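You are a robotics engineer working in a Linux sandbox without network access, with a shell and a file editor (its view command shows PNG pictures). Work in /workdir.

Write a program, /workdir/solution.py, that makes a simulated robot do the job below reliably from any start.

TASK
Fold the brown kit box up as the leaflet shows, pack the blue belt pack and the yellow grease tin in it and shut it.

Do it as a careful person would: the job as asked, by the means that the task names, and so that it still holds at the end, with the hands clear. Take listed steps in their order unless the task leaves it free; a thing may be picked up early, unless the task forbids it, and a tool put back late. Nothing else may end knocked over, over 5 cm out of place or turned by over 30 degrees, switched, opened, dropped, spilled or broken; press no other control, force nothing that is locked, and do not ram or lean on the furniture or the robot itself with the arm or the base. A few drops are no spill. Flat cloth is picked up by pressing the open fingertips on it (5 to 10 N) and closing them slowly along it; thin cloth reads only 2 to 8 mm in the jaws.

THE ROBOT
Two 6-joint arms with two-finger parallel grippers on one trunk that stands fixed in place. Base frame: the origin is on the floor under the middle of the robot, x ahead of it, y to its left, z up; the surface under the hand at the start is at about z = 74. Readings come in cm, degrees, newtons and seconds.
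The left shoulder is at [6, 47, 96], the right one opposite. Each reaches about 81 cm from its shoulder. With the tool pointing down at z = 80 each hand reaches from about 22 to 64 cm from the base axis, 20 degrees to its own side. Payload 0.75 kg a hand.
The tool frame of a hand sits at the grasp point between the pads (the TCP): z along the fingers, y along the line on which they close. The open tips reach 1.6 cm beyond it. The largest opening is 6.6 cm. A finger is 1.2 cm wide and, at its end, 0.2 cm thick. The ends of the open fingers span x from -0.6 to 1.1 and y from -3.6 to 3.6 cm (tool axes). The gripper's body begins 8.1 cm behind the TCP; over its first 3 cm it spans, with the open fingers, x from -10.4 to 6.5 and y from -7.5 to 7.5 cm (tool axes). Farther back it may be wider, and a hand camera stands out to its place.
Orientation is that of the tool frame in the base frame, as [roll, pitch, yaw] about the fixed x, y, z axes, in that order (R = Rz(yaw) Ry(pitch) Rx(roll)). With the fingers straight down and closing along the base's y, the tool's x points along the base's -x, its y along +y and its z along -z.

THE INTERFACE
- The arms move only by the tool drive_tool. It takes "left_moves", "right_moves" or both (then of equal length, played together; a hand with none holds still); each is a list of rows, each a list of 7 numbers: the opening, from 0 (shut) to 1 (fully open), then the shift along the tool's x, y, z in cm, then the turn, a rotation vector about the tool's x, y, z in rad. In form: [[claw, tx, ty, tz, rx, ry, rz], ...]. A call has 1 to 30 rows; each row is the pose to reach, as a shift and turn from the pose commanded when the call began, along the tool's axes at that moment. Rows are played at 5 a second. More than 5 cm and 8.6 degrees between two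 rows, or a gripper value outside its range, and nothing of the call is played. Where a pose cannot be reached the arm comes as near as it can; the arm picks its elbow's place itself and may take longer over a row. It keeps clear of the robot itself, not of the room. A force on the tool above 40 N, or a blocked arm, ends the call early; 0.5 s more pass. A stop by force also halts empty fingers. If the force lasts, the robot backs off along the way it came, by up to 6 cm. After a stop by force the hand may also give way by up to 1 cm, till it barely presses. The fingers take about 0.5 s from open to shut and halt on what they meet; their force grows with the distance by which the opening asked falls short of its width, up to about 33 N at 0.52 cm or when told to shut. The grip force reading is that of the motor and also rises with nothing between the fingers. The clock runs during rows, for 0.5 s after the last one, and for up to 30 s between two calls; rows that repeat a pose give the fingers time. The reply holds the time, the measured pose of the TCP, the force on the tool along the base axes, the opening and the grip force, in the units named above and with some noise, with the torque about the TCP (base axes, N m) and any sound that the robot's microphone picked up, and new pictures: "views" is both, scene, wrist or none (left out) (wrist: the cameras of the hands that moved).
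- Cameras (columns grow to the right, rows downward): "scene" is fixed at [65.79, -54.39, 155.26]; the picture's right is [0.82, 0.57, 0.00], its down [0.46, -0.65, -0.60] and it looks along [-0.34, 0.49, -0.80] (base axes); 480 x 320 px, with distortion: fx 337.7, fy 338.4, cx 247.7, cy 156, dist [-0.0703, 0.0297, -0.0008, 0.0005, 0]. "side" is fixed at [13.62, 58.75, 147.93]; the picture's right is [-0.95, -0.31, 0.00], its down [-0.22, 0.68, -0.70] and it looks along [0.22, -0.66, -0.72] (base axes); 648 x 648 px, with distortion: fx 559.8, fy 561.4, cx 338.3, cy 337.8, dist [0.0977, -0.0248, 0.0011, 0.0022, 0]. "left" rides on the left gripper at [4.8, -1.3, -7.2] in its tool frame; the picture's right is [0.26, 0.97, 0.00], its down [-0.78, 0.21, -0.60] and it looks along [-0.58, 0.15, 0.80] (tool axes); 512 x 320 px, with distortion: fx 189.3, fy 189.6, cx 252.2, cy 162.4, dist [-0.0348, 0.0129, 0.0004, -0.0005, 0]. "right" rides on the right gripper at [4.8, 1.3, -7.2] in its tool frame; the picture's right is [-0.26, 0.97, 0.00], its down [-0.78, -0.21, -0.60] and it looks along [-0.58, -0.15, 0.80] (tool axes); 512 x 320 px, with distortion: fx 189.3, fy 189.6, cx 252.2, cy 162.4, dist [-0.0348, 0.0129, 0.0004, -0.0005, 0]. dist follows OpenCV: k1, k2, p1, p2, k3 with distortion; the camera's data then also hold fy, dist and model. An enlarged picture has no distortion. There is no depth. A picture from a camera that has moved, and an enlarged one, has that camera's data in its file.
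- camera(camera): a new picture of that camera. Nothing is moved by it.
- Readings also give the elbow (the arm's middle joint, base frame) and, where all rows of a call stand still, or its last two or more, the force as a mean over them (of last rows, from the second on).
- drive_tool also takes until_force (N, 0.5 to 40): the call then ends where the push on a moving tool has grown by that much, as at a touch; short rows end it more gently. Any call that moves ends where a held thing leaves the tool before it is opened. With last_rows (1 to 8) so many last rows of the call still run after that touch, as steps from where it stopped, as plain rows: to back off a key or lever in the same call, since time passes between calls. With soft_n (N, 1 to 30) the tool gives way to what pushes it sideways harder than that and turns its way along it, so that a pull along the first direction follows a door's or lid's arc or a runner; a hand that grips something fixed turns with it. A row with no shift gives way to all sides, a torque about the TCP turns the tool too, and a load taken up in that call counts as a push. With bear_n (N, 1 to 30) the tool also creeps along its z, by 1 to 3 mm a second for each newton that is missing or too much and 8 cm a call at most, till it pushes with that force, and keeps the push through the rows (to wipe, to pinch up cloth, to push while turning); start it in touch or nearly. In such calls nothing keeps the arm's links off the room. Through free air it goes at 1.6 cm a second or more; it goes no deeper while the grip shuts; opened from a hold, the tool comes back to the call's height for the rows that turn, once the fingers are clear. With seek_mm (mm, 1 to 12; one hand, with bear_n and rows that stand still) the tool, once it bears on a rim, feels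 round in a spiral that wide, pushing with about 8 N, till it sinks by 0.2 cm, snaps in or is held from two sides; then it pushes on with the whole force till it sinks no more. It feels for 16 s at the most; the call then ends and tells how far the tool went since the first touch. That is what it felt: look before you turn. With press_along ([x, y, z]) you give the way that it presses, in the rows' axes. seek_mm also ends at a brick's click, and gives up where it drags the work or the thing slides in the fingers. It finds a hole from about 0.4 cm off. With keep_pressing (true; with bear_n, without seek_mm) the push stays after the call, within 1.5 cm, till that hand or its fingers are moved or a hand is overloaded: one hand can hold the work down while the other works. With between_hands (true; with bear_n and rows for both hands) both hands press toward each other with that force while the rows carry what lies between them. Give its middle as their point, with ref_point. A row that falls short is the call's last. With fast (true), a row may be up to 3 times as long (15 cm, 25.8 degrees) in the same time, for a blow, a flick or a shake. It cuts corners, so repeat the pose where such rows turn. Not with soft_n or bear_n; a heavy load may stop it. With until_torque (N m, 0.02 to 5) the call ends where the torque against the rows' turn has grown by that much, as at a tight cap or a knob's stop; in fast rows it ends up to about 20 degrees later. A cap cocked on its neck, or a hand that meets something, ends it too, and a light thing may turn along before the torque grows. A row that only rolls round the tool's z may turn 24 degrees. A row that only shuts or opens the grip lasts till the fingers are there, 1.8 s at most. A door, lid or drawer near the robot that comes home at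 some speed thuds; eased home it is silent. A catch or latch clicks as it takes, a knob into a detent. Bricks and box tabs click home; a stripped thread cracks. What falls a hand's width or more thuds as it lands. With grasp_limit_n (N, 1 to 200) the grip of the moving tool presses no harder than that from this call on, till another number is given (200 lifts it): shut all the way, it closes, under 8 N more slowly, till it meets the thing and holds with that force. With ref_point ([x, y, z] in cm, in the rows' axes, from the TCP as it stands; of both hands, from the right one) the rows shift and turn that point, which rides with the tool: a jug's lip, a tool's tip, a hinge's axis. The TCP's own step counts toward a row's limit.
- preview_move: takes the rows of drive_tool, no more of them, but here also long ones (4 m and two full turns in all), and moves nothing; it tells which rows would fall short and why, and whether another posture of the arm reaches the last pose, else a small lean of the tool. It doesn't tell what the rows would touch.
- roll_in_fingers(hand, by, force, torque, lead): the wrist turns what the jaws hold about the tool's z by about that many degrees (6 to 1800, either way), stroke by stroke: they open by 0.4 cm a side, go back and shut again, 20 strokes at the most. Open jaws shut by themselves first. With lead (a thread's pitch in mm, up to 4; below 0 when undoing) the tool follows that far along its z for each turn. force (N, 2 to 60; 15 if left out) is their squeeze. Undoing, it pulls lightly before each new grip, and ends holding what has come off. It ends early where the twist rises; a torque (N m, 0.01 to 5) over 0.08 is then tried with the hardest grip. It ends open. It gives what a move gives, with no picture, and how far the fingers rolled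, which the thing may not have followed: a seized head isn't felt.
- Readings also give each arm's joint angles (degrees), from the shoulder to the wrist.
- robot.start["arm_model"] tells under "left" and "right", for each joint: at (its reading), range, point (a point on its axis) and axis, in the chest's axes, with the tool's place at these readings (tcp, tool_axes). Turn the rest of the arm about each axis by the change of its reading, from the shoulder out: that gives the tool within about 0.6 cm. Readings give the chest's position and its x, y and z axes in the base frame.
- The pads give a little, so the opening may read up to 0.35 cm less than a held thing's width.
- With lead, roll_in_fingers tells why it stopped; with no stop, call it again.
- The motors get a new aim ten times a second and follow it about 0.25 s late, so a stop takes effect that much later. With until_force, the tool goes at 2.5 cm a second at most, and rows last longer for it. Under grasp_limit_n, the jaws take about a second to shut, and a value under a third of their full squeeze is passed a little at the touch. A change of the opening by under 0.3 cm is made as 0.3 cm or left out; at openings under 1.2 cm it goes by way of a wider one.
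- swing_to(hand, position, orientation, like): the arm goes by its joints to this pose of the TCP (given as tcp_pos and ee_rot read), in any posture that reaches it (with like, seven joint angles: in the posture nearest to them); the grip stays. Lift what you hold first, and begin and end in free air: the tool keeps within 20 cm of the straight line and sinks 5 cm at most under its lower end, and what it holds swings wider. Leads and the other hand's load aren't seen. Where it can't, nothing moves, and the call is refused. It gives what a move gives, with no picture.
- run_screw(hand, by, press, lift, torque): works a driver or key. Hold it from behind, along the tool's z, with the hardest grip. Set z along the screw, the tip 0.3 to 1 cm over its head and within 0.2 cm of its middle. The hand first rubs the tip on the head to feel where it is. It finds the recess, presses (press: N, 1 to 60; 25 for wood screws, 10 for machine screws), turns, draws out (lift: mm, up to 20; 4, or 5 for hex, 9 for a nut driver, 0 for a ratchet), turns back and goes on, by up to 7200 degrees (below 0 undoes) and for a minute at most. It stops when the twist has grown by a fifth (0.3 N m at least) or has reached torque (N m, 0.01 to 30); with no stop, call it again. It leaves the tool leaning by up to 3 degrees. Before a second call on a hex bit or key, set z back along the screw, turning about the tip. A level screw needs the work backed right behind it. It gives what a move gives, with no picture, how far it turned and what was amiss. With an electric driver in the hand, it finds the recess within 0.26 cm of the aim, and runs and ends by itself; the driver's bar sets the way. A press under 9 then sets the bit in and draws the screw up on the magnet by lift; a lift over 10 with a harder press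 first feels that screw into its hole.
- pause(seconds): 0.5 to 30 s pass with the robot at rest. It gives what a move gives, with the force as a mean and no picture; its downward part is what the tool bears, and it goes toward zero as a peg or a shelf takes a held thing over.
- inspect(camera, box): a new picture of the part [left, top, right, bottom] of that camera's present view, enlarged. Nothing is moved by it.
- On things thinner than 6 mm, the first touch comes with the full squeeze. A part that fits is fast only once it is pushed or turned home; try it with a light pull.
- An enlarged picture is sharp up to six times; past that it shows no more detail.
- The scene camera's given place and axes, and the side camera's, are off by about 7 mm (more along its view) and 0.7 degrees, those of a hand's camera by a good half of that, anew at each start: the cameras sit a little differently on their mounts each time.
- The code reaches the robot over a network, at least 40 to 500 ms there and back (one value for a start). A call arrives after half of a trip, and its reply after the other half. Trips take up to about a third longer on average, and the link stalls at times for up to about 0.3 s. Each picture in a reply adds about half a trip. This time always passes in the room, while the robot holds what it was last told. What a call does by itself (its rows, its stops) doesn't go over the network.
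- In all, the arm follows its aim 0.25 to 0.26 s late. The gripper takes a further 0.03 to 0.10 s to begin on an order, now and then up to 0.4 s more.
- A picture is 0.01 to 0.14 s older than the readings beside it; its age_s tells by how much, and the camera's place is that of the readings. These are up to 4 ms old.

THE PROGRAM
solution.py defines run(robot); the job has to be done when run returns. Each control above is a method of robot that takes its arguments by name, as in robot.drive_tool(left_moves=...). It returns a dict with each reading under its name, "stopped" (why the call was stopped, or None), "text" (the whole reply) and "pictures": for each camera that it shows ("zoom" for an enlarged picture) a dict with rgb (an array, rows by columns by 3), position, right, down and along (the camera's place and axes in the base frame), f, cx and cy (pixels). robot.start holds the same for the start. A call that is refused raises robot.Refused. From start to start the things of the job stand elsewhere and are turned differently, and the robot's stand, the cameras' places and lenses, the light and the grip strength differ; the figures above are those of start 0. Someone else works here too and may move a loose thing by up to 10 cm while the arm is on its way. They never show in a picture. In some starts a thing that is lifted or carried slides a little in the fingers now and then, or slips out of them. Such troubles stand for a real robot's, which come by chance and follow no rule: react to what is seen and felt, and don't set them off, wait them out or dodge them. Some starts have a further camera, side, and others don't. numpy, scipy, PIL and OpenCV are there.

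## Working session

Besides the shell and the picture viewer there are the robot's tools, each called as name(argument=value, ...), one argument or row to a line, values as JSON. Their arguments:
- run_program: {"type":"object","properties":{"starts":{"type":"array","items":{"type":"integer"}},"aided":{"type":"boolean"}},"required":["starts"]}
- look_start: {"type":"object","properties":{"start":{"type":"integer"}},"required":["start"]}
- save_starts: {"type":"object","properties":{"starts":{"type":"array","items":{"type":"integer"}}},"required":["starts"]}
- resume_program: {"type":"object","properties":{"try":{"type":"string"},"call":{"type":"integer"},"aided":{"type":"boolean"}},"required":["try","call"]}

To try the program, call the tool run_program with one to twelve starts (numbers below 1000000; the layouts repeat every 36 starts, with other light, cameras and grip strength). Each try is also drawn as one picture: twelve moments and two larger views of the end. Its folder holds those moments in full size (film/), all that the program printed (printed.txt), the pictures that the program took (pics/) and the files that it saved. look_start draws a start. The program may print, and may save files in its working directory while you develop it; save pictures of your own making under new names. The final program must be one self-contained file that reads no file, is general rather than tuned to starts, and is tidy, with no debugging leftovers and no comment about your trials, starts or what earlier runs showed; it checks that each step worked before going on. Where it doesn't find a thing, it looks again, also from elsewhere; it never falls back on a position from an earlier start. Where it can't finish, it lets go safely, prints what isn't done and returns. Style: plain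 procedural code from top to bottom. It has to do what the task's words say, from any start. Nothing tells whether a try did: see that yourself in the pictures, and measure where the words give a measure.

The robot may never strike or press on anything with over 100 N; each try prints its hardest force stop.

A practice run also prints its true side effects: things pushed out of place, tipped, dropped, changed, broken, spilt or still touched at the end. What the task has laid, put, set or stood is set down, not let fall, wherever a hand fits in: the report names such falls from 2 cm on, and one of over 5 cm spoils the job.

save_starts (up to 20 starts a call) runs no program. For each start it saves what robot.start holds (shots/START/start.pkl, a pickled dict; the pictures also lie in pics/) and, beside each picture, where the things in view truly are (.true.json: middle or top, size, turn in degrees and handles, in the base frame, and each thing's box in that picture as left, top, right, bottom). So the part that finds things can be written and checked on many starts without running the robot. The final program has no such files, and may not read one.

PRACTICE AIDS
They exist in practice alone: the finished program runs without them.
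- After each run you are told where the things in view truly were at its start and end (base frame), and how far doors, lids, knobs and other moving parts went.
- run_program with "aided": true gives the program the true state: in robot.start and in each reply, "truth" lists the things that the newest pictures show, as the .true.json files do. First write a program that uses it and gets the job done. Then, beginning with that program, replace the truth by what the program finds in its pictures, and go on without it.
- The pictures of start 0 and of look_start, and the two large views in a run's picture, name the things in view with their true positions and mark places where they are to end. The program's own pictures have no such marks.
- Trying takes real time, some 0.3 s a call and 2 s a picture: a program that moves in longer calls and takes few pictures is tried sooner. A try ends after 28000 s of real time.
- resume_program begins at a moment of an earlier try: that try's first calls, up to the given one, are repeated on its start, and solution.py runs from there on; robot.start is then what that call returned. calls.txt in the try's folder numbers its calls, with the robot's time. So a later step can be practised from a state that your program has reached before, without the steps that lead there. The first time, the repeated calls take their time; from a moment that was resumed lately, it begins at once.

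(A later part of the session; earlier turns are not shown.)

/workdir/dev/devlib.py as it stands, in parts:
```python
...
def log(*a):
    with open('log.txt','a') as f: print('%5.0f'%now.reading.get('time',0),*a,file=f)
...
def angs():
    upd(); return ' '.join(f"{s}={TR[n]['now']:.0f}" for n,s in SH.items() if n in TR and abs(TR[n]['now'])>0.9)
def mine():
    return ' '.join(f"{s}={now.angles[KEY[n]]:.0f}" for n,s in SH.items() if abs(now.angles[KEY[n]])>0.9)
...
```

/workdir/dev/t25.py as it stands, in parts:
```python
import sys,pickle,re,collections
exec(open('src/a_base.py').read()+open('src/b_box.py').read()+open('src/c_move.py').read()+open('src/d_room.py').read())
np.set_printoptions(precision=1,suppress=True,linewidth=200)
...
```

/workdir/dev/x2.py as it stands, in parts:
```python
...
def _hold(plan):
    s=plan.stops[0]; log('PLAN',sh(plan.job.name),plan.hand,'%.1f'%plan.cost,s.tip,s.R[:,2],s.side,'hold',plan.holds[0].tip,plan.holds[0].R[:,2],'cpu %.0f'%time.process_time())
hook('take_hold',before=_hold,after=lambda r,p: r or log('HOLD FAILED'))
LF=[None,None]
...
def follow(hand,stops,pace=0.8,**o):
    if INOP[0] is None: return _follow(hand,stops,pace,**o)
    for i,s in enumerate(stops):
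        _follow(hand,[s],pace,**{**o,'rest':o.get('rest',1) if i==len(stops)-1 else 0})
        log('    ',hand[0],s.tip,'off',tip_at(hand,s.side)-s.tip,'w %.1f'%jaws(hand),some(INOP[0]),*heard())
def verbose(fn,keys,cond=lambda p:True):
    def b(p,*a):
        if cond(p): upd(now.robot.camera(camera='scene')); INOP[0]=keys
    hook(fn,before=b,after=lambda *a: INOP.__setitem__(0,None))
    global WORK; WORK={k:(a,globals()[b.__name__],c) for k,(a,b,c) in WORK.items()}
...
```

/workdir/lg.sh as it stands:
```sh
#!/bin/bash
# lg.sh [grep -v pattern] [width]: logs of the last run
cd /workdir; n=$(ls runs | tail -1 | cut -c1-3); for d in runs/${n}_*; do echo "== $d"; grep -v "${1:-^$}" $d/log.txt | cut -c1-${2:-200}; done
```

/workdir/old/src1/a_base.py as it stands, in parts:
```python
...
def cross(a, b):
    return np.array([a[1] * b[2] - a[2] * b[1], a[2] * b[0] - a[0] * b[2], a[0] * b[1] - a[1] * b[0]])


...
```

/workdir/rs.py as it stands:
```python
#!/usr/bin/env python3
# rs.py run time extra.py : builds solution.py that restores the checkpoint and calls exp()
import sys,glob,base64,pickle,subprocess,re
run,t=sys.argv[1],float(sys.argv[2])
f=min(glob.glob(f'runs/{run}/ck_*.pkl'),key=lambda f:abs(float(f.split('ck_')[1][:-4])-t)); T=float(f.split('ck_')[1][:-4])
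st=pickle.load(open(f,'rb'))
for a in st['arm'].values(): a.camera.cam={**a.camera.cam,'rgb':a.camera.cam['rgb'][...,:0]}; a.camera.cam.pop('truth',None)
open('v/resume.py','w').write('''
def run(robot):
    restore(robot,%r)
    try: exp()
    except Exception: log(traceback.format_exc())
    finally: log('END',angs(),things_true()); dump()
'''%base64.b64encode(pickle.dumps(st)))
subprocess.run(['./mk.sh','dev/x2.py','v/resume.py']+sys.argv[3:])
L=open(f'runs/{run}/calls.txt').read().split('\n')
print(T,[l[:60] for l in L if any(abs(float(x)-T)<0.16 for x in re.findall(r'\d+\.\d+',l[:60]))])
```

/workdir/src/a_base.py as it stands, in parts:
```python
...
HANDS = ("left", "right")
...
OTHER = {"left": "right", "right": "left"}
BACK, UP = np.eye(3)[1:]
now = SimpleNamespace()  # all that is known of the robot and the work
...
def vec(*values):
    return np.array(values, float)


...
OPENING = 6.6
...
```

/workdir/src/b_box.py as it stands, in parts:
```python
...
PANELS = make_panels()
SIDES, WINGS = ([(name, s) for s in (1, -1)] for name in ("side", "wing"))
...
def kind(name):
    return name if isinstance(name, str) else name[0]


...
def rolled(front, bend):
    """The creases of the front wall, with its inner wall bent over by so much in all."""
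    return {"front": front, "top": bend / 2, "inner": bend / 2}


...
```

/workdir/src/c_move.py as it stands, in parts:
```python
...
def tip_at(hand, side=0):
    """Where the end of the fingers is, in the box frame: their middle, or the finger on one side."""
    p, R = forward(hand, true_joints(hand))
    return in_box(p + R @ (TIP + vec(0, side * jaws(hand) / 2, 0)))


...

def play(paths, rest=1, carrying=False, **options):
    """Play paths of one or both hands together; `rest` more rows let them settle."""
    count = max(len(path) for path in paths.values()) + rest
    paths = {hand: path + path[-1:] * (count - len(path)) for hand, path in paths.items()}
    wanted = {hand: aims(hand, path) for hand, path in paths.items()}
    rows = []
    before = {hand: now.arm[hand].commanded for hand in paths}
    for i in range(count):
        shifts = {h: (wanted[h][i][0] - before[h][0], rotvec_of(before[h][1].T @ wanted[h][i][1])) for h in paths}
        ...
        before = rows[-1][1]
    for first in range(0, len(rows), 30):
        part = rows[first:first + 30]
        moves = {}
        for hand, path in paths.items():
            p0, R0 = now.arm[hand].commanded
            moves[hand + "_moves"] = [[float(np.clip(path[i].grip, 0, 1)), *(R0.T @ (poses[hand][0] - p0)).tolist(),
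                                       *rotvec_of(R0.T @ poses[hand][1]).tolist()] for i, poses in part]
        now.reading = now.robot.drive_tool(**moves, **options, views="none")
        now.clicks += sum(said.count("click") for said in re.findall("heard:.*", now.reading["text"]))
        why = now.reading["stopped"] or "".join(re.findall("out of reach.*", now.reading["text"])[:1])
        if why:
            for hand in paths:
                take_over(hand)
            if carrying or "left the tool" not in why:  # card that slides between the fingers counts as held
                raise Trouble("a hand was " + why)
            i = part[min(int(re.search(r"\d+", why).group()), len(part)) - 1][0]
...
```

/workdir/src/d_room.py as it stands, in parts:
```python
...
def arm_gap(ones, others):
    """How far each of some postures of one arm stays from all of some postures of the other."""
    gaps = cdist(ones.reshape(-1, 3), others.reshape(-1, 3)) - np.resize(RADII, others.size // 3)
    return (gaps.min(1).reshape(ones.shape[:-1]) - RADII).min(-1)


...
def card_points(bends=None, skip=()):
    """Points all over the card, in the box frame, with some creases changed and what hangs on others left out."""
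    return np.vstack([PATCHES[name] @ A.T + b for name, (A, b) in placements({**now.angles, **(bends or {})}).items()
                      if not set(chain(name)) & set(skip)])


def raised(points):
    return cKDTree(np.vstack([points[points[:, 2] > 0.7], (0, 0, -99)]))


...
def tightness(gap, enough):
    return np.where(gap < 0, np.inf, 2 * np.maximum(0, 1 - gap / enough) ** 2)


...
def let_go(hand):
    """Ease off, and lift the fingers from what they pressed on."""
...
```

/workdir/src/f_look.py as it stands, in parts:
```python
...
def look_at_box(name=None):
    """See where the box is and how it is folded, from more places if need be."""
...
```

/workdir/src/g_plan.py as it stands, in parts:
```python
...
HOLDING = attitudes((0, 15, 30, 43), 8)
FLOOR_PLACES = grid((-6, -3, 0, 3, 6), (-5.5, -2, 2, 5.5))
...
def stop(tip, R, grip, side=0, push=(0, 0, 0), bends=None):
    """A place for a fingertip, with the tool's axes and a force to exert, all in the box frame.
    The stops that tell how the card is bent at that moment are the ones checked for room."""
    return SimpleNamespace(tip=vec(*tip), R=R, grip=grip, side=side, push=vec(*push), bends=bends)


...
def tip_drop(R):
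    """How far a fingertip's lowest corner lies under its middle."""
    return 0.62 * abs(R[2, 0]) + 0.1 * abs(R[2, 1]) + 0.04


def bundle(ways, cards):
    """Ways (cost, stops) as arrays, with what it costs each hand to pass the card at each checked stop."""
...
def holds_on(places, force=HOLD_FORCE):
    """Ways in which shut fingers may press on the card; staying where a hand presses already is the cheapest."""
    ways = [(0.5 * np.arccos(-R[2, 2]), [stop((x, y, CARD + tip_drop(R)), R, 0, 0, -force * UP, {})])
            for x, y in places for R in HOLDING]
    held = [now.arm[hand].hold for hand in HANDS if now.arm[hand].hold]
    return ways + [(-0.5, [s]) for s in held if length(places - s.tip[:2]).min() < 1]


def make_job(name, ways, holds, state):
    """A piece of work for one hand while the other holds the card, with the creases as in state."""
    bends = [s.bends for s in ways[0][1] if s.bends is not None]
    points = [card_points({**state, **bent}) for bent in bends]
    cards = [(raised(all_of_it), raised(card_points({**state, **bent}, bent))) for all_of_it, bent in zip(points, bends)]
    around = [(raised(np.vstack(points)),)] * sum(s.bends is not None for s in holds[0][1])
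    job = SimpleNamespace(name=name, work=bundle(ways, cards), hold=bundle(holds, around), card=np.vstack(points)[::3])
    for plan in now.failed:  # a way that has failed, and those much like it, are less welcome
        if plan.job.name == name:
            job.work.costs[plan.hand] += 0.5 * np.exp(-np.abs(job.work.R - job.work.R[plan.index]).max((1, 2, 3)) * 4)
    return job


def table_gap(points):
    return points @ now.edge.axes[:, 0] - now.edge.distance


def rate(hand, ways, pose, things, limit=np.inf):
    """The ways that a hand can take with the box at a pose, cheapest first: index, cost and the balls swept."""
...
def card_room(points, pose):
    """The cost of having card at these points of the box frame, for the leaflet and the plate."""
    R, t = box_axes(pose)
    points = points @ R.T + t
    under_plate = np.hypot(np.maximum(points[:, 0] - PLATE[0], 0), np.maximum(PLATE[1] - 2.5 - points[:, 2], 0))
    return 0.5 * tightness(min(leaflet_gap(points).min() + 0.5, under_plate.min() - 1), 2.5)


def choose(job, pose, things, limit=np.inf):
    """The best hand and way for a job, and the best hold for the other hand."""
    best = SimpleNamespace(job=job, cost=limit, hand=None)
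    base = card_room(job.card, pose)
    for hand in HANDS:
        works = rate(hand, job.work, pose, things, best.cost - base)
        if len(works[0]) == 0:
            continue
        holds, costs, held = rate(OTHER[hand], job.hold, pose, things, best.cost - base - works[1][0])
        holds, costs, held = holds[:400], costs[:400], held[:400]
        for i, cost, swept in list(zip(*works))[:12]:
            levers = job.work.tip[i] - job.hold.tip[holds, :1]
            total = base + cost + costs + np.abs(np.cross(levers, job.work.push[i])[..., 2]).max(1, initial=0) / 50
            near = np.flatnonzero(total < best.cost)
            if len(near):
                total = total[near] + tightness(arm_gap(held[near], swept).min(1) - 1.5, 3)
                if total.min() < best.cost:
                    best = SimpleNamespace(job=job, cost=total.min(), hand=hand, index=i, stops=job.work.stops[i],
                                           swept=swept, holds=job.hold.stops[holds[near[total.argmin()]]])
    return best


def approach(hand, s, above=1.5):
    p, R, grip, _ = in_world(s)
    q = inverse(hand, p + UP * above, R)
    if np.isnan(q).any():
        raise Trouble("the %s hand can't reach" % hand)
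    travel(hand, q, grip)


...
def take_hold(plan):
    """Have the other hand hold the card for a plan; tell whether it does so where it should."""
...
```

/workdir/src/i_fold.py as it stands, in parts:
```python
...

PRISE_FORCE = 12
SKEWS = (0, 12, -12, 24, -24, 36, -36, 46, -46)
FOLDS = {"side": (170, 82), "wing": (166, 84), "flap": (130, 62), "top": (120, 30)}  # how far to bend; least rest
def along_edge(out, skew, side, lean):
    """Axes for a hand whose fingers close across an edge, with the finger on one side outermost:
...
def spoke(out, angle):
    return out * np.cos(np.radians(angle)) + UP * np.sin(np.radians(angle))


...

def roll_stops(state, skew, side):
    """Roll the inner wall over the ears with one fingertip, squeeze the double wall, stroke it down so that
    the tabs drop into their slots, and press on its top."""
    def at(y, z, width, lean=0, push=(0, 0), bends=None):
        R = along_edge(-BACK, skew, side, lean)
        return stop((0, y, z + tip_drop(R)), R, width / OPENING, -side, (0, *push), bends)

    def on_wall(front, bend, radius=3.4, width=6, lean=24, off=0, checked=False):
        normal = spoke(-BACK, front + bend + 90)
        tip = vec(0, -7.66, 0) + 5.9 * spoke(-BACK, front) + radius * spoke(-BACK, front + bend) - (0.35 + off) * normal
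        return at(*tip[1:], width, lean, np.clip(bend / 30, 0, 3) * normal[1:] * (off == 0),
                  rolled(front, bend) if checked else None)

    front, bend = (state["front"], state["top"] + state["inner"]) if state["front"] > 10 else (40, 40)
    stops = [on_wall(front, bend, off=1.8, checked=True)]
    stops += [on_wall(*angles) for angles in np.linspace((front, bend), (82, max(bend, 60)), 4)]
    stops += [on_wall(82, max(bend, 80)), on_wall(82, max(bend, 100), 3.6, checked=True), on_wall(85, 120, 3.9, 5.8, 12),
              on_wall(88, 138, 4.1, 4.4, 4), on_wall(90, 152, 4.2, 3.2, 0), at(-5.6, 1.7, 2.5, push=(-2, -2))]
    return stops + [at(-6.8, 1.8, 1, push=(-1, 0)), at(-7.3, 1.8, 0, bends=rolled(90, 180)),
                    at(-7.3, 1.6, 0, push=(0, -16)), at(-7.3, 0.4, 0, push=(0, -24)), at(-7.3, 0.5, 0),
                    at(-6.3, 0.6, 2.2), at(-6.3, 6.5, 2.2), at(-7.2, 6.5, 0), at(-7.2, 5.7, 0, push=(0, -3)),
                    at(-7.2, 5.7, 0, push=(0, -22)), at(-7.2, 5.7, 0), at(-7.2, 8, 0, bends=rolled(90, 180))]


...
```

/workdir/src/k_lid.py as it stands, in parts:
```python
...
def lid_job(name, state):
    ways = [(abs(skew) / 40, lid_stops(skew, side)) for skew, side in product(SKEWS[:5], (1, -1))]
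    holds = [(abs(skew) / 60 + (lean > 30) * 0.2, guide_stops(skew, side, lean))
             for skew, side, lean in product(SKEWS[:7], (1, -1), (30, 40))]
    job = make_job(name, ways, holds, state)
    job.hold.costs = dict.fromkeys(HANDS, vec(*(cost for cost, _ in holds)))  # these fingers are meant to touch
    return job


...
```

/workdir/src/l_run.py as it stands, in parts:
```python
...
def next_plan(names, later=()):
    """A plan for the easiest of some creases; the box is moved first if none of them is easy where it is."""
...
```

resume_program(
  try="055_start3",
  call=206,
  aided=true,
)

```text
start 3: the program ran to its end; ended at 582 s after 30 calls; force stops 0; side effects: kit box is still touched; picture: runs/056_start3/film.png
truly, at the start (base frame, cm): brown kit box middle [39.1, 1.7, 74.1], turned 22.0 degrees; blue belt pack middle [39.9, -28.1, 75.0], turned -62.0 degrees; brown kit box inside top [39.0, 1.9, 74.3], turned 22.0 degrees; yellow grease tin middle [59.2, -22.9, 75.0], turned 170.0 degrees; brown kit box left back ear middle [24.3, 6.8, 74.1], turned to 0.0 degrees (shut 90.0, open 0.0); brown kit box back wall middle [35.2, 11.3, 74.1], turned to -0.0 degrees (shut 90.0, open 0.0); brown kit box left side middle [28.1, -2.7, 74.1], turned to 0.0 degrees (shut 90.0, open 0.0); brown kit box inner wall middle [45.2, -13.3, 74.1], turned to -0.0 degrees (shut 90.0, open 0.0); brown kit box left front ear middle [32.0, -12.2, 74.1], turned to -0.0 degrees (shut 90.0, open 0.0); brown kit box left lid wing middle [21.4, 16.6, 74.1], turned to 0.0 degrees (shut 90.0, open 0.0); brown kit box wall top middle [44.1, -10.6, 74.1], turned to -0.0 degrees (shut 90.0, open 0.0); brown kit box lid middle [31.5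, 20.4, 74.1], turned to -0.0 degrees (shut 90.0, open 0.0); brown kit box front wall middle [43.0, -7.8, 74.1], turned to -0.0 degrees (shut 90.0, open 0.0); brown kit box right back ear middle [46.1, 15.7, 74.1], turned to 0.0 degrees (shut 90.0, open 0.0); brown kit box right side middle [50.0, 6.2, 74.1], turned to -0.0 degrees (shut 90.0, open 0.0); brown kit box right lid wing middle [41.3, 24.7, 74.1], turned to 0.0 degrees (shut 90.0, open 0.0)
truly, at the end (base frame, cm): brown kit box middle [34.3, -1.3, 74.1], turned -22.0 degrees; blue belt pack middle [39.9, -28.1, 75.0], turned -62.0 degrees; brown kit box inside top [34.3, -1.1, 74.3], turned -22.0 degrees; yellow grease tin middle [59.2, -22.9, 75.0], turned 170.0 degrees; brown kit box back wall middle [38.1, 8.3, 74.2], turned to 0.4 degrees (shut 90.0, open 0.0); brown kit box left back ear middle [31.3, 8.1, 76.8], turned to 85.1 degrees (shut 90.0, open 0.0); brown kit box right back ear middle [43.1, 3.5, 77.0], turned to 82.2 degrees (shut 90.0, open 0.0); brown kit box left side middle [25.8, 2.1, 76.8], turned to 90.3 degrees (shut 90.0, open 0.0); brown kit box right side middle [43.0, -4.7, 76.8], turned to 86.0 degrees (shut 90.0, open 0.0); brown kit box lid middle [41.7, 17.4, 74.2], turned to -0.5 degrees (shut 90.0, open 0.0); brown kit box left front ear middle [25.8, -5.9, 76.8], turned to 87.5 degrees (shut 90.0, open 0.0); brown kit box right front ear middle [37.4, -10.7, 77.0], turned to 83.9 degrees (shut 90.0, open 0.0); brown kit box front wall middle [30.8, -10.0, 76.2], turned to 50.2 degrees (shut 90.0, open 0.0); brown kit box inner wall middle [31.0, -9.5, 80.1], turned to 70.4 degrees (shut 90.0, open 0.0); brown kit box left lid wing middle [31.9, 21.7, 74.2], turned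 to 0.5 degrees (shut 90.0, open 0.0); brown kit box right lid wing middle [51.8, 13.8, 74.2], turned to 0.2 degrees (shut 90.0, open 0.0)
truly, parts that move: brown kit box left back ear turns from 90 (shut) to 0 (open) degrees: 0 at the start, -76.5 to 151 on the way, 85.1 at the end; brown kit box back wall turns from 90 (shut) to 0 (open) degrees: -0 at the start, -0.1 to 0.5 on the way, 0.4 at the end; brown kit box left side turns from 90 (shut) to 0 (open) degrees: 0 at the start, 0 to 160.5 on the way, 90.3 at the end; brown kit box inner wall turns from 90 (shut) to 0 (open) degrees: -0 at the start, -0 to 123.9 on the way, 70.4 at the end; brown kit box left front ear turns from 90 (shut) to 0 (open) degrees: -0 at the start, -76.6 to 150.3 on the way, 87.5 at the end; brown kit box left lid wing turns from 90 (shut) to 0 (open) degrees: 0 at the start, 0 to 0.5 on the way, 0.5 at the end; brown kit box wall top turns from 90 (shut) to 0 (open) degrees: -0 at the start, -0 to 60.2 on the way, 32.4 at the end; brown kit box lid turns from 90 (shut) to 0 (open) degrees: -0 at the start, -0.6 to 0.1 on the way, -0.5 at the end
```

```bash
cd /workdir; ./lg.sh '^   *[a-zA-Z~^]' 170
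```

```text
== runs/056_start3
  531 LS=85 RS=80 LF=86 RF=82 LB=85 RB=82 FW=40 WT=5 IW=38 | LS=85 RS=84 LF=83 RF=82 LB=82 RB=88 FW=36 WT=23 IW=25
  531 PLAN front right 0.2 [  0.   -14.92   6.96] [-0.41  0.37 -0.83] 1 hold [0.   5.5  0.63] [ 0.14 -0.67 -0.73] cpu 2
  539      r [  0.   -14.92   6.96] off [ 0.08 -0.03 -0.17] w 6.0 LS=85 RS=80 LF=86 RF=82 FW=40 WT=5 IW=38
  541      r [  0.   -13.13   7.15] off [ 0.08 -0.01 -0.  ] w 6.0 LS=85 RS=80 LF=86 RF=82 FW=40 WT=5 IW=40
  542      r [  0.   -10.89   8.32] off [ 0.05 -0.1  -0.12] w 6.0 LS=85 RS=80 LF=86 RF=82 FW=54 WT=5 IW=41
  544      r [ 0.   -8.45  8.79] off [ 0.04 -0.18 -0.2 ] w 6.0 LS=85 RS=80 LF=86 RF=84 FW=68 WT=6 IW=46
  546      r [ 0.   -6.02  8.52] off [ 0.05 -0.16 -0.29] w 6.0 LS=85 RS=80 LF=88 RF=88 FW=82 WT=8 IW=53
  547      r [ 0.   -5.36  7.54] off [ 0.04 -0.11 -0.2 ] w 6.0 LS=85 RS=80 LF=88 RF=88 FW=82 WT=10 IW=69
  548      r [ 0.   -4.87  6.38] off [ 0.04 -0.11 -0.18] w 6.0 LS=85 RS=80 LF=89 RF=88 FW=85 WT=12 IW=85
  550      r [ 0.   -4.49  4.85] off [0.05 0.22 0.51] w 5.7 LS=84 RS=81 LF=100 RF=95 FW=91 WT=13 IW=93
  551      r [ 0.   -4.77  3.49] off [0.11 0.49 0.75] w 4.4 LS=84 RS=82 LF=91 RF=91 FW=90 WT=17 IW=106
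  553      r [ 0.   -5.38  2.65] off [0.09 0.73 1.2 ] w 3.2 LS=84 RS=83 LF=90 RF=90 FW=90 WT=21 IW=111
  554      r [ 0.   -5.6   1.99] off [0.09 0.7  1.46] w 2.9 LS=85 RS=84 LF=91 RF=91 FW=90 WT=23 IW=115
  555      r [ 0.   -6.8   2.09] off [0.12 1.24 1.27] w 2.2 LS=86 RS=85 LF=90 RF=90 FW=90 WT=31 IW=118
  557      r [ 0.   -7.3   2.09] off [0.11 0.67 1.2 ] w 1.1 LS=87 RS=87 LF=90 RF=90 FW=90 WT=47 IW=124
  560      r [ 0.   -7.3   1.89] off [ 0.04  0.37 -0.71] w 0.9 LS=88 RS=88 LF=90 RF=90 FW=90 WT=58 IW=121
  562      r [ 0.   -7.3   0.69] off [ 0.03  0.36 -0.33] w 0.9 LS=88 RS=88 LF=90 RF=90 FW=90 WT=60 IW=119
  564      r [ 0.   -7.3   0.79] off [ 0.04  0.3  -0.39] w 0.8 LS=88 RS=88 LF=90 RF=90 FW=90 WT=60 IW=119
  565      r [ 0.   -6.3   0.89] off [ 0.11  0.18 -0.05] w 2.3 LS=88 RS=88 LF=90 RF=90 FW=90 WT=52 IW=117
  568      r [ 0.   -6.3   6.79] off [ 0.24 -0.05  0.01] w 2.2 LS=88 RS=86 LF=87 RF=86 FW=61 WT=33 IW=72
  569      r [ 0.   -7.2   6.79] off [ 0.21 -0.03  0.17] w 0.0 LS=88 RS=86 LF=86 RF=84 FW=52 WT=32 IW=73
  570      r [ 0.   -7.2   5.99] off [0.21 0.04 0.13] w 0.0 LS=88 RS=86 LF=86 RF=84 FW=51 WT=35 IW=82
  572      r [ 0.   -7.2   5.99] off [ 0.19  0.12 -0.3 ] w 0.0 LS=90 RS=90 LF=88 RF=88 FW=51 WT=36 IW=86
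  574      r [ 0.   -7.2   5.99] off [ 0.2   0.08 -0.26] w 0.0 LS=90 RS=90 LF=88 RF=88 FW=50 WT=36 IW=86
  576      r [ 0.   -7.2   8.29] off [ 0.23 -0.02 -0.09] w 0.0 LS=90 RS=86 LF=88 RF=84 FW=50 WT=32 IW=70
  581 FAILED front | true LS=90 RS=86 LF=88 RF=84 LB=85 RB=82 FW=50 WT=32 IW=70 | mine LS=84 RS=88 LF=83 RF=82 LB=82 RB=88 FW=48 WT=53 IW=52 | [ 34.02  -1.34 -21.63] ([34
  581 END LS=90 RS=86 LF=88 RF=84 LB=85 RB=82 FW=50 WT=32 IW=70 [([39.9, -28.1, 75.0], -62.0, 0), ([59.2, -22.9, 75.0], 170.0, 0)]
```

```bash
cd /workdir; python3 - <<'E'
def sub(f,a,b,n=1):
    s=open(f).read(); assert s.count(a)>=1,(f,a); open(f,'w').write(s.replace(a,b) if n==0 else s.replace(a,b,n))
sub('src/c_move.py','def play(paths, rest=1, carrying=False, **options):','def play(paths, rest=1, carrying=False):')
sub('src/c_move.py','drive_tool(**moves, **options, views="none")','drive_tool(**moves, views="none")')
s=open('src/g_plan.py').read()
i=s.index('def make_job'); j=s.index('def table_gap')
s=s[:i]+'''def make_job(name, ways, holds, state):
    """A piece of work for one hand while the other holds the card, with the creases as in state.
    Each help by that other hand comes with the checked stops of the work during which it is given."""
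    bends = [s.bends for s in ways[0][1] if s.bends is not None]
    points = [card_points({**state, **bent}) for bent in bends]
    cards = [(raised(all_of_it), raised(card_points({**state, **bent}, bent))) for all_of_it, bent in zip(points, bends)]
    around = [(raised(np.vstack(points)),)] * sum(s.bends is not None for s in holds[0][1])
    work = bundle(ways, cards)
    for plan in now.failed:  # a way that has failed, and those much like it, are less welcome
        if plan.job.name == name:
            work.costs[plan.hand] += 0.5 * np.exp(-4 * np.abs(work.R - work.R[plan.index]).max((1, 2, 3)))
    return SimpleNamespace(name=name, work=work, helps=[(bundle(holds, around), slice(None))], card=np.vstack(points)[::3])


'''+s[j:]
i=s.index('def choose'); j=s.index('def approach')
s=s[:i]+'''def choose(job, pose, things, limit=np.inf):
    """The best hand and way for a job, and the best ways for the other hand to help."""
    best = SimpleNamespace(job=job, cost=limit, hand=None)
    base = card_room(job.card, pose)
    for hand in HANDS:
        works = rate(hand, job.work, pose, things, best.cost - base)
        if len(works[0]) == 0:
            continue
        rated = [rate(OTHER[hand], ways, pose, things, best.cost - base - works[1][0]) for ways, _ in job.helps]
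        for i, cost, swept in list(zip(*works))[:12]:
            total, helps = base + cost, []
            for (ways, during), (index, costs, held) in zip(job.helps, rated):
                twist = np.cross(job.work.tip[i] - ways.tip[index[:400], :1], job.work.push[i])[:, during, 2]
                costs = costs[:400] + np.abs(twist).max(1, initial=0) / 50
                near = np.flatnonzero(total + costs < best.cost)
                if len(near) == 0:
                    break
                costs = costs[near] + tightness(arm_gap(held[near], swept[during]).min(1) - 1.5, 3)
                total, helps = total + costs.min(), helps + [ways.stops[index[near[costs.argmin()]]]]
            if total < best.cost and len(helps) == len(rated):
                best = SimpleNamespace(job=job, cost=total, hand=hand, index=i, stops=job.work.stops[i], swept=swept,
                                       helps=helps)
    return best


'''+s[j:]
s=s.replace('plan.holds[0]','plan.helps[0][0]')
open('src/g_plan.py','w').write(s)
sub('src/k_lid.py','plan.holds','plan.helps[0]',0)
sub('src/k_lid.py','job.hold.costs','job.helps[0][0].costs')
sub('dev/x2.py','plan.holds','plan.helps[0]',0)
s=open('src/i_fold.py').read()
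i=s.index('def roll_stops')
s=s[:i]+'''def roll_stops(state, x, skew, side):
    """Roll the inner wall over the ears with one fingertip, and hold the double wall loosely between the pads."""
    def at(y, z, width, lean=0, push=(0, 0), bends=None):
        R = along_edge(-BACK, skew, side, lean)
        return stop((x, y, z + tip_drop(R)), R, width / OPENING, -side, (0, *push), bends)

    def on_wall(front, bend, radius=3.4, width=6, lean=24, off=0, checked=False):
        normal = spoke(-BACK, front + bend + 90)
        tip = vec(0, -7.66, 0) + 5.9 * spoke(-BACK, front) + radius * spoke(-BACK, front + bend) - (0.35 + off) * normal
        return at(*tip[1:], width, lean, np.clip(bend / 30, 0, 3) * normal[1:] * (off == 0),
                  rolled(front, bend) if checked else None)

    front, bend = (state["front"], state["top"] + state["inner"]) if state["front"] > 10 else (40, 40)
    stops = [on_wall(front, bend, off=1.8, checked=True)]
    stops += [on_wall(*angles) for angles in np.linspace((front, bend), (82, max(bend, 60)), 4)]
    stops += [on_wall(82, max(bend, 80)), on_wall(82, max(bend, 100), 3.6, checked=True), on_wall(85, 120, 3.9, 5.8, 12),
              on_wall(88, 138, 4.1, 4.4, 4), on_wall(90, 152, 4.2, 3.2, 0)]
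    return stops + [at(-5.2, 0.8, 3, push=(0, -2)), at(-6.3, 0.7, 1.6, push=(-1, -2)),
                    at(-6.95, 0.7, 0.75, push=(0, -1), bends=rolled(90, 180)),
                    at(-6.3, 0.8, 2.2), at(-6.3, 7, 2.2, bends=rolled(90, 180))]


def roll_job(name, state):
    """While one hand holds the rolled wall, the other presses on its top, best with the fingertips across it."""
    ways = [(abs(skew) / 60 + abs(x) / 20, roll_stops(state, x, skew, side))
            for x, skew, side in product((0, 4, -4), SKEWS[:5], (1, -1))]
    job = make_job(name, ways, holds_on(FLOOR_PLACES), state)
    presses = [(0.3 * np.arccos(-R[2, 2]) + R[1, 2] ** 2 + 0.5 * (1 - abs(R[1, 0])),
                [stop((x, -7.25, 5.6 + tip_drop(R)), R, 0, 0, -PRESS_FORCE * UP, {})])
               for x in (-7, -4, 4, 7) for R in HOLDING]
    shut = {**state, **rolled(90, 180)}
    job.helps.append((bundle(presses, [(raised(card_points(shut)), raised(card_points(shut, ["front", *SIDES])))]), [2]))
    return job


def press_tabs(plan):
    """Press on the rolled wall's top with the other hand, first while the wall is held and then as it is let go."""
    presser, press = OTHER[plan.hand], plan.helps[1][0]
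    let_go(presser)
    approach(presser, press)
    follow(presser, [stop(press.tip, press.R, 0, 0, -4 * UP)], 0.5)
    if tip_at(presser)[2] > press.tip[2] - 0.6:
        follow(presser, [press], rest=2)
    follow(plan.hand, plan.stops[13:14], rest=2)
    follow(presser, [stop(press.tip + UP * rise, press.R, 0) for rise in (0, 2.5)], rest=0)


def lock_front(plan):
    """Push the front wall upright and roll the inner wall in; tell whether both tabs clicked home."""
    hand, stops = plan.hand, plan.stops
    now.clicks = 0
    approach(hand, stops[0], 0.1)
    follow(hand, stops[:8], 0.7)
    for k in (8, 9, 10):
        if tip_at(hand, stops[0].side)[2] > stops[k - 1].tip[2] + 1.8:
            follow(hand, stops[k - 2::-1], rest=0)
            break
        follow(hand, stops[k:k + 1], 0.7)
    else:
        follow(hand, stops[11:13], 0.7, rest=3)
        now.angles.update(rolled(90, 180))
        press_tabs(plan)
        follow(hand, stops[14:], rest=0)
    if now.clicks >= 2:
        now.locked = [name for name in PANELS if kind(name) in ("front", "top", "inner", "side")]
        now.locked += [("ear", s, -1) for s in (1, -1)]
        now.angles.update(dict.fromkeys(now.locked, 90))
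    else:
        now.angles.update(rolled(50, 100))
    look_at_box(None if now.locked else "front")
    return bool(now.locked)
'''
s=s.replace('PRISE_FORCE = 12\n','PRISE_FORCE, PRESS_FORCE = 12, 24\n')
open('src/i_fold.py','w').write(s)
E
cat > dev/y2.py <<'E'
verbose('lock_front','LS RS LF RF FW WT IW')
def exp():
    look_at_box('front'); log(angs(),'|',mine())
    plan=next_plan(['front']); log(plan.helps[1][0].tip,plan.helps[1][0].R[:,2],plan.helps[1][0].R[:,0]); take_hold(plan) and lock_front(plan)
E
./rs.py 055_start3 526 dev/y2.py
```

```text
526.1 ['205 526.1 s drive_tool']
```

resume_program(
  try="055_start3",
  call=206,
  aided=true,
)

```text
start 3: the program ran to its end; ended at 585 s after 29 calls; force stops 0; side effects: none; picture: runs/057_start3/film.png
truly, at the start (base frame, cm): brown kit box middle [39.1, 1.7, 74.1], turned 22.0 degrees; blue belt pack middle [39.9, -28.1, 75.0], turned -62.0 degrees; brown kit box inside top [39.0, 1.9, 74.3], turned 22.0 degrees; yellow grease tin middle [59.2, -22.9, 75.0], turned 170.0 degrees; brown kit box left back ear middle [24.3, 6.8, 74.1], turned to 0.0 degrees (shut 90.0, open 0.0); brown kit box back wall middle [35.2, 11.3, 74.1], turned to -0.0 degrees (shut 90.0, open 0.0); brown kit box left side middle [28.1, -2.7, 74.1], turned to 0.0 degrees (shut 90.0, open 0.0); brown kit box inner wall middle [45.2, -13.3, 74.1], turned to -0.0 degrees (shut 90.0, open 0.0); brown kit box left front ear middle [32.0, -12.2, 74.1], turned to -0.0 degrees (shut 90.0, open 0.0); brown kit box left lid wing middle [21.4, 16.6, 74.1], turned to 0.0 degrees (shut 90.0, open 0.0); brown kit box wall top middle [44.1, -10.6, 74.1], turned to -0.0 degrees (shut 90.0, open 0.0); brown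 kit box lid middle [31.5, 20.4, 74.1], turned to -0.0 degrees (shut 90.0, open 0.0); brown kit box front wall middle [43.0, -7.8, 74.1], turned to -0.0 degrees (shut 90.0, open 0.0); brown kit box right back ear middle [46.1, 15.7, 74.1], turned to 0.0 degrees (shut 90.0, open 0.0); brown kit box right side middle [50.0, 6.2, 74.1], turned to -0.0 degrees (shut 90.0, open 0.0); brown kit box right lid wing middle [41.3, 24.7, 74.1], turned to 0.0 degrees (shut 90.0, open 0.0)
truly, at the end (base frame, cm): brown kit box middle [34.5, -0.9, 74.2], turned -21.0 degrees; blue belt pack middle [39.9, -28.1, 75.0], turned -62.0 degrees; brown kit box inside top [34.5, -0.8, 74.3], turned -21.0 degrees; yellow grease tin middle [59.2, -22.9, 75.0], turned 170.0 degrees; brown kit box wall top middle [31.8, -7.8, 79.5], turned to 81.3 degrees (shut 90.0, open 0.0); brown kit box inner wall middle [31.9, -7.4, 76.9], turned to 97.8 degrees (shut 90.0, open 0.0); brown kit box front wall middle [31.7, -8.1, 76.8], turned to 89.5 degrees (shut 90.0, open 0.0); brown kit box right front ear middle [37.6, -10.1, 76.9], turned to 89.6 degrees (shut 90.0, open 0.0); brown kit box left front ear middle [25.9, -5.5, 76.9], turned to 89.6 degrees (shut 90.0, open 0.0); brown kit box right side middle [43.0, -4.3, 76.8], turned to 88.9 degrees (shut 90.0, open 0.0); brown kit box left side middle [25.9, 2.4, 76.8], turned to 88.9 degrees (shut 90.0, open 0.0); brown kit box left lid wing middle [31.9, 22.0, 74.2], turned to 0.5 degrees (shut 90.0, open 0.0); brown kit box right back ear middle [43.1, 3.9, 76.9], turned to 82.2 degrees (shut 90.0, open 0.0); brown kit box left back ear middle [31.4, 8.4, 76.9], turned to 85.2 degrees (shut 90.0, open 0.0); brown kit box back wall middle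 [38.2, 8.7, 74.2], turned to -0.1 degrees (shut 90.0, open 0.0); brown kit box lid middle [41.8, 17.8, 74.1], turned to 0.1 degrees (shut 90.0, open 0.0)
truly, parts that move: brown kit box left back ear turns from 90 (shut) to 0 (open) degrees: 0 at the start, 0 to 85.2 on the way, 85.2 at the end; brown kit box back wall turns from 90 (shut) to 0 (open) degrees: -0 at the start, -0.8 to 0.3 on the way, -0.1 at the end; brown kit box left side turns from 90 (shut) to 0 (open) degrees: 0 at the start, 0 to 88.9 on the way, 88.9 at the end; brown kit box inner wall turns from 90 (shut) to 0 (open) degrees: -0 at the start, -0 to 122.3 on the way, 97.8 at the end; brown kit box left front ear turns from 90 (shut) to 0 (open) degrees: -0 at the start, -0 to 98.3 on the way, 89.6 at the end; brown kit box left lid wing turns from 90 (shut) to 0 (open) degrees: 0 at the start, 0 to 0.5 on the way, 0.5 at the end; brown kit box wall top turns from 90 (shut) to 0 (open) degrees: -0 at the start, -0 to 81.3 on the way, 81.3 at the end; brown kit box lid turns from 90 (shut) to 0 (open) degrees: -0 at the start, -0.4 to 0.1 on the way, 0.1 at the end
```

```bash
cd /workdir; ./lg.sh '^   *[a-zA-Z~^]' 170
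```

```text
== runs/057_start3
  531 LS=85 RS=80 LF=86 RF=82 LB=85 RB=82 FW=40 WT=5 IW=38 | LS=86 RS=84 LF=83 RF=83 LB=82 RB=88 FW=36 WT=23 IW=25
  531 [-7.   -7.25  5.71] [ 0.22 -0.13 -0.97] [0.7  0.71 0.07]
  531 PLAN front right 1.5 [  0.   -14.91   6.95] [-0.41  0.37 -0.83] 1 hold [0.   5.5  0.63] [ 0.14 -0.67 -0.73] cpu 2
  539      r [  0.   -14.91   6.95] off [ 0.21 -0.04 -0.2 ] w 6.0 LS=85 RS=80 LF=86 RF=82 FW=40 WT=5 IW=38
  541      r [  0.   -13.12   7.13] off [ 0.07 -0.06  0.01] w 6.0 LS=85 RS=80 LF=86 RF=82 FW=40 WT=5 IW=39
  542      r [  0.   -10.89   8.31] off [ 0.04 -0.14 -0.15] w 6.0 LS=85 RS=80 LF=86 RF=82 FW=53 WT=5 IW=42
  544      r [ 0.   -8.45  8.78] off [ 0.01 -0.19 -0.21] w 6.0 LS=85 RS=80 LF=86 RF=84 FW=68 WT=6 IW=46
  546      r [ 0.   -6.02  8.52] off [ 0.01 -0.19 -0.34] w 6.0 LS=85 RS=80 LF=88 RF=88 FW=82 WT=8 IW=53
  547      r [ 0.   -5.36  7.54] off [ 0.04 -0.13 -0.14] w 6.0 LS=85 RS=80 LF=88 RF=88 FW=82 WT=10 IW=68
  548      r [ 0.   -4.87  6.38] off [ 0.04 -0.05 -0.15] w 6.0 LS=85 RS=80 LF=89 RF=88 FW=85 WT=12 IW=84
  550      r [ 0.   -4.49  4.85] off [0.05 0.17 0.46] w 5.7 LS=84 RS=81 LF=98 RF=94 FW=91 WT=13 IW=94
  551      r [ 0.   -4.77  3.49] off [0.11 0.49 0.69] w 4.4 LS=84 RS=82 LF=91 RF=91 FW=90 WT=17 IW=106
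  553      r [ 0.   -5.38  2.65] off [0.1  0.73 1.16] w 3.2 LS=84 RS=84 LF=90 RF=90 FW=90 WT=21 IW=111
  554      r [ 0.   -5.2   1.09] off [0.09 0.63 1.66] w 3.2 LS=85 RS=85 LF=91 RF=91 FW=90 WT=27 IW=115
  556      r [ 0.   -6.3   0.99] off [0.1  0.65 1.38] w 2.1 LS=86 RS=86 LF=90 RF=90 FW=90 WT=40 IW=118
  558      r [ 0.   -6.95  0.99] off [0.1  0.2  1.08] w 1.0 LS=87 RS=87 LF=90 RF=90 FW=90 WT=53 IW=122
  570      l [-7.   -7.25  5.71] off [-0.15  0.14  0.17] w 0.0 LS=88 RS=88 LF=90 RF=90 FW=90 WT=60 IW=119
  572      l [-7.   -7.25  5.71] off [-0.13  0.14  0.04] w 0.0 LS=88 RS=88 LF=90 RF=90 FW=90 WT=70 IW=110
  573      r [ 0.   -6.3   1.09] off [0.26 0.28 0.84] w 2.2 LS=89 RS=89 LF=90 RF=90 FW=90 WT=81 IW=98 heard: click, click
  575      l [-7.   -7.25  5.71] off [-0.14  0.12  0.01] w 0.0 LS=89 RS=89 LF=90 RF=90 FW=90 WT=81 IW=98
  577      l [-7.   -7.25  8.21] off [-0.05 -0.31  0.31] w 0.0 LS=89 RS=89 LF=90 RF=90 FW=90 WT=81 IW=98
  580      r [ 0.   -6.3   7.29] off [ 0.19 -0.14 -0.06] w 2.2 LS=89 RS=89 LF=90 RF=90 FW=90 WT=81 IW=98
  584 DONE front | true LS=89 RS=89 LF=90 RF=90 LB=85 RB=82 FW=90 WT=81 IW=98 | mine LS=90 RS=90 LF=90 RF=90 LB=82 RB=88 FW=90 WT=90 IW=90 | [ 34.32  -0.6  -21.48] ([34.5
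  584 END LS=89 RS=89 LF=90 RF=90 LB=85 RB=82 FW=90 WT=81 IW=98 [([39.9, -28.1, 75.0], -62.0, 0), ([59.2, -22.9, 75.0], 170.0, 0)]
```

```bash
cd /workdir && ls && wc -l src/* && cat mk.sh lg.sh rs.py && cat dev/x2.py dev/devlib.py
```

```text
__pycache__
dev
lg.sh
mk.sh
old
pics
rs.py
runs
shots
solution.py
src
start0
v
  138 src/a_base.py
   93 src/b_box.py
  127 src/c_move.py
  171 src/d_room.py
  335 src/e_see.py
  245 src/f_look.py
  160 src/g_plan.py
   99 src/h_shift.py
  279 src/i_fold.py
  114 src/j_pack.py
   94 src/k_lid.py
  107 src/l_run.py
 1962 total
#!/bin/bash
cd /workdir; cat src/[a-y]_*.py dev/devlib.py "$@" > solution.py; python3 -m py_compile solution.py
#!/bin/bash
# lg.sh [grep -v pattern] [width]: logs of the last run
cd /workdir; n=$(ls runs | tail -1 | cut -c1-3); for d in runs/${n}_*; do echo "== $d"; grep -v "${1:-^$}" $d/log.txt | cut -c1-${2:-200}; done
#!/usr/bin/env python3
# rs.py run time extra.py : builds solution.py that restores the checkpoint and calls exp()
import sys,glob,base64,pickle,subprocess,re
run,t=sys.argv[1],float(sys.argv[2])
f=min(glob.glob(f'runs/{run}/ck_*.pkl'),key=lambda f:abs(float(f.split('ck_')[1][:-4])-t)); T=float(f.split('ck_')[1][:-4])
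st=pickle.load(open(f,'rb'))
for a in st['arm'].values(): a.camera.cam={**a.camera.cam,'rgb':a.camera.cam['rgb'][...,:0]}; a.camera.cam.pop('truth',None)
open('v/resume.py','w').write('''
def run(robot):
    restore(robot,%r)
    try: exp()
    except Exception: log(traceback.format_exc())
    finally: log('END',angs(),things_true()); dump()
'''%base64.b64encode(pickle.dumps(st)))
subprocess.run(['./mk.sh','dev/x2.py','v/resume.py']+sys.argv[3:])
L=open(f'runs/{run}/calls.txt').read().split('\n')
print(T,[l[:60] for l in L if any(abs(float(x)-T)<0.16 for x in re.findall(r'\d+\.\d+',l[:60]))])

import traceback
sh=lambda n:n if isinstance(n,str) or n is None else n[0][0]+''.join('+-'[k<0] for k in n[1:])
def things_true(): upd(); return [(TR[n]['centre'],TR[n]['yaw'],TR[n].get('tilt')) for n in ('blue belt pack','yellow grease tin') if n in TR]
def _act(r,plan): log('DONE' if r else 'FAILED',sh(plan.job.name),'| true',angs(),'| mine',mine(),'|',deg(now.box),tbox())
for _n in ('raise_panel','turn_ear','lift_front','lock_front','shut_lid'): hook(_n,after=_act)
WORK={k:(a,globals()[b.__name__],c) for k,(a,b,c) in WORK.items()}
def _hold(plan):
    s=plan.stops[0]; log('PLAN',sh(plan.job.name),plan.hand,'%.1f'%plan.cost,s.tip,s.R[:,2],s.side,'hold',plan.helps[0][0].tip,plan.helps[0][0].R[:,2],'cpu %.0f'%time.process_time())
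hook('take_hold',before=_hold,after=lambda r,p: r or log('HOLD FAILED'))
LF=[None,None]
hook('fit_outline',after=lambda r,*a: LF.__setitem__(0,r))
hook('guess_shape',after=lambda r,sht,n,e: LF.__setitem__(1,[*r[0].values(),r[1]]))
def _rb(r,shot,names,m):
    if not r: log('  read_box failed',shot.n,shot.hand,sh(names),'share %.2f'%LF[0].share,LF[0].count,names and np.array(LF[1]))
hook('read_box',after=_rb)
hook('slide_box',before=lambda g: log('SLIDE',deg(now.box),'->',deg(g)))
hook('drag',after=lambda r,h,g: log('drag',deg(g),'got',deg(now.box),tbox(),[s.tip[:2] for s in h.values()]))
hook('prise_once',after=lambda r,*a: log('  prise %.0f'%r))
hook('lift_lid',after=lambda r,*a: log('  lift',angs(),'|',mine()))
hook('carry',after=lambda r,t,*a: log('CARRY',t.name,r,deg(t.pose),things_true()))
hook('look_at_thing',after=lambda r,t: log('  seen',t.name,deg(t.pose),deg(pose_in_box(t.pose))))
hook('survey',after=lambda r: log('leaflet',now.leaflet.foot,'edge',now.edge.axes[:,0],'%.1f'%now.edge.distance,[deg(t.pose) for t in now.things]))
_print=print
def print(*a,**k):
    if 'file' in k: return _print(*a,**k)
    _print(*a); log('PRINT',*a)
_run=run
def run(robot):
    try: _run(robot)
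    except Exception: log(traceback.format_exc()); raise
    finally: log('END',angs(),things_true()); dump()
import copy,base64
def _ck(*a):
    st={k:v for k,v in vars(now).items() if k not in ('robot','reading','failed')}
    pickle.dump(st,open('ck_%.1f.pkl'%now.reading['time'],'wb'))
hook('next_plan',before=_ck); hook('pack',before=_ck)
VERBOSE=set(); INOP=[None]
_follow=follow
def some(keys): return ' '.join(w for w in angs().split() if w.split('=')[0] in keys.split())
def heard(): return re.findall('heard:.*',now.reading['text'])
def follow(hand,stops,pace=0.8,**o):
    if INOP[0] is None: return _follow(hand,stops,pace,**o)
    for i,s in enumerate(stops):
        _follow(hand,[s],pace,**{**o,'rest':o.get('rest',1) if i==len(stops)-1 else 0})
        log('    ',hand[0],s.tip,'off',tip_at(hand,s.side)-s.tip,'w %.1f'%jaws(hand),some(INOP[0]),*heard())
def verbose(fn,keys,cond=lambda p:True):
    def b(p,*a):
        if cond(p): upd(now.robot.camera(camera='scene')); INOP[0]=keys
    hook(fn,before=b,after=lambda *a: INOP.__setitem__(0,None))
    global WORK; WORK={k:(a,globals()[b.__name__],c) for k,(a,b,c) in WORK.items()}
def restore(robot,blob):
    vars(now).update(pickle.loads(base64.b64decode(blob))); now.robot=Spy(robot); now.reading=robot.start; now.failed=[]
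class Spy:
    def __init__(s,r): s.r=r; s.Refused=r.Refused; s.start=r.start
    def __getattr__(s,n):
        def f(*a,**k):
            r=getattr(s.r,n)(*a,**k)
            if n!='camera':
                with open('texts.txt','a') as o: _print('%.1f'%r['time'],n,{h:len(k.get(h+'_moves',[])) for h in HANDS},' | '.join(l for l in r['text'].split('\n') if not re.match(r'(time|left_|right_|chest|truth|left joints|right joints)',l)),*[(r[h+'_joint angles'],r[h+'_force']) for h in HANDS],file=o)
            return r
        return f
_run2=run
def run(robot): _run2(Spy(robot))

import pickle, time, os
np.set_printoptions(precision=2, suppress=True, linewidth=220)
def log(*a):
    with open('log.txt','a') as f: print('%5.0f'%now.reading.get('time',0),*a,file=f)
TR={}
KEY={'left side':('side',-1),'right side':('side',1),'left front ear':('ear',-1,-1),'right front ear':('ear',1,-1),'left back ear':('ear',-1,1),'right back ear':('ear',1,1),'front wall':'front','wall top':'top','inner wall':'inner','back wall':'back','lid':'lid','left lid wing':('wing',-1),'right lid wing':('wing',1),'lid flap':'flap'}
SH={'left side':'LS','right side':'RS','left front ear':'LF','right front ear':'RF','left back ear':'LB','right back ear':'RB','front wall':'FW','wall top':'WT','inner wall':'IW','back wall':'BW','lid':'LID','left lid wing':'LW','right lid wing':'RW','lid flap':'FL'}
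def upd(r=None):
    r=r or now.reading
    for t in r.get('truth') or []: TR[t['name'].replace('brown kit box ','')]=t
def angs():
    upd(); return ' '.join(f"{s}={TR[n]['now']:.0f}" for n,s in SH.items() if n in TR and abs(TR[n]['now'])>0.9)
def mine():
    return ' '.join(f"{s}={now.angles[KEY[n]]:.0f}" for n,s in SH.items() if abs(now.angles[KEY[n]])>0.9)
def deg(p): return vec(p[0],p[1],np.degrees(p[2]))
def tbox():
    upd(); b=TR.get('brown kit box'); return b and (b['centre'][:2],b['yaw'],b['tilt'])
def hook(name,before=None,after=None):
    f=globals()[name]
    def g(*a,**k):
        if before: before(*a,**k)
        r=f(*a,**k)
        if after: after(r,*a,**k)
        return r
    g.__name__=name; globals()[name]=g
SHOTS=[]
def _develop(r,hand,cam): SHOTS.append((hand,cam,{h:now.arm[h].q.copy() for h in HANDS},{h:now.arm[h].grip for h in HANDS},now.box.copy(),dict(now.angles),{h:(now.arm[h].offset,now.arm[h].camera.error) for h in HANDS})); r.n=len(SHOTS)-1
hook('develop',after=_develop)
def _cal(r,fits): pass
hook('calibrate',after=_cal)
def dump():
    pickle.dump((SHOTS,TR),open('data.pkl','wb'))
```

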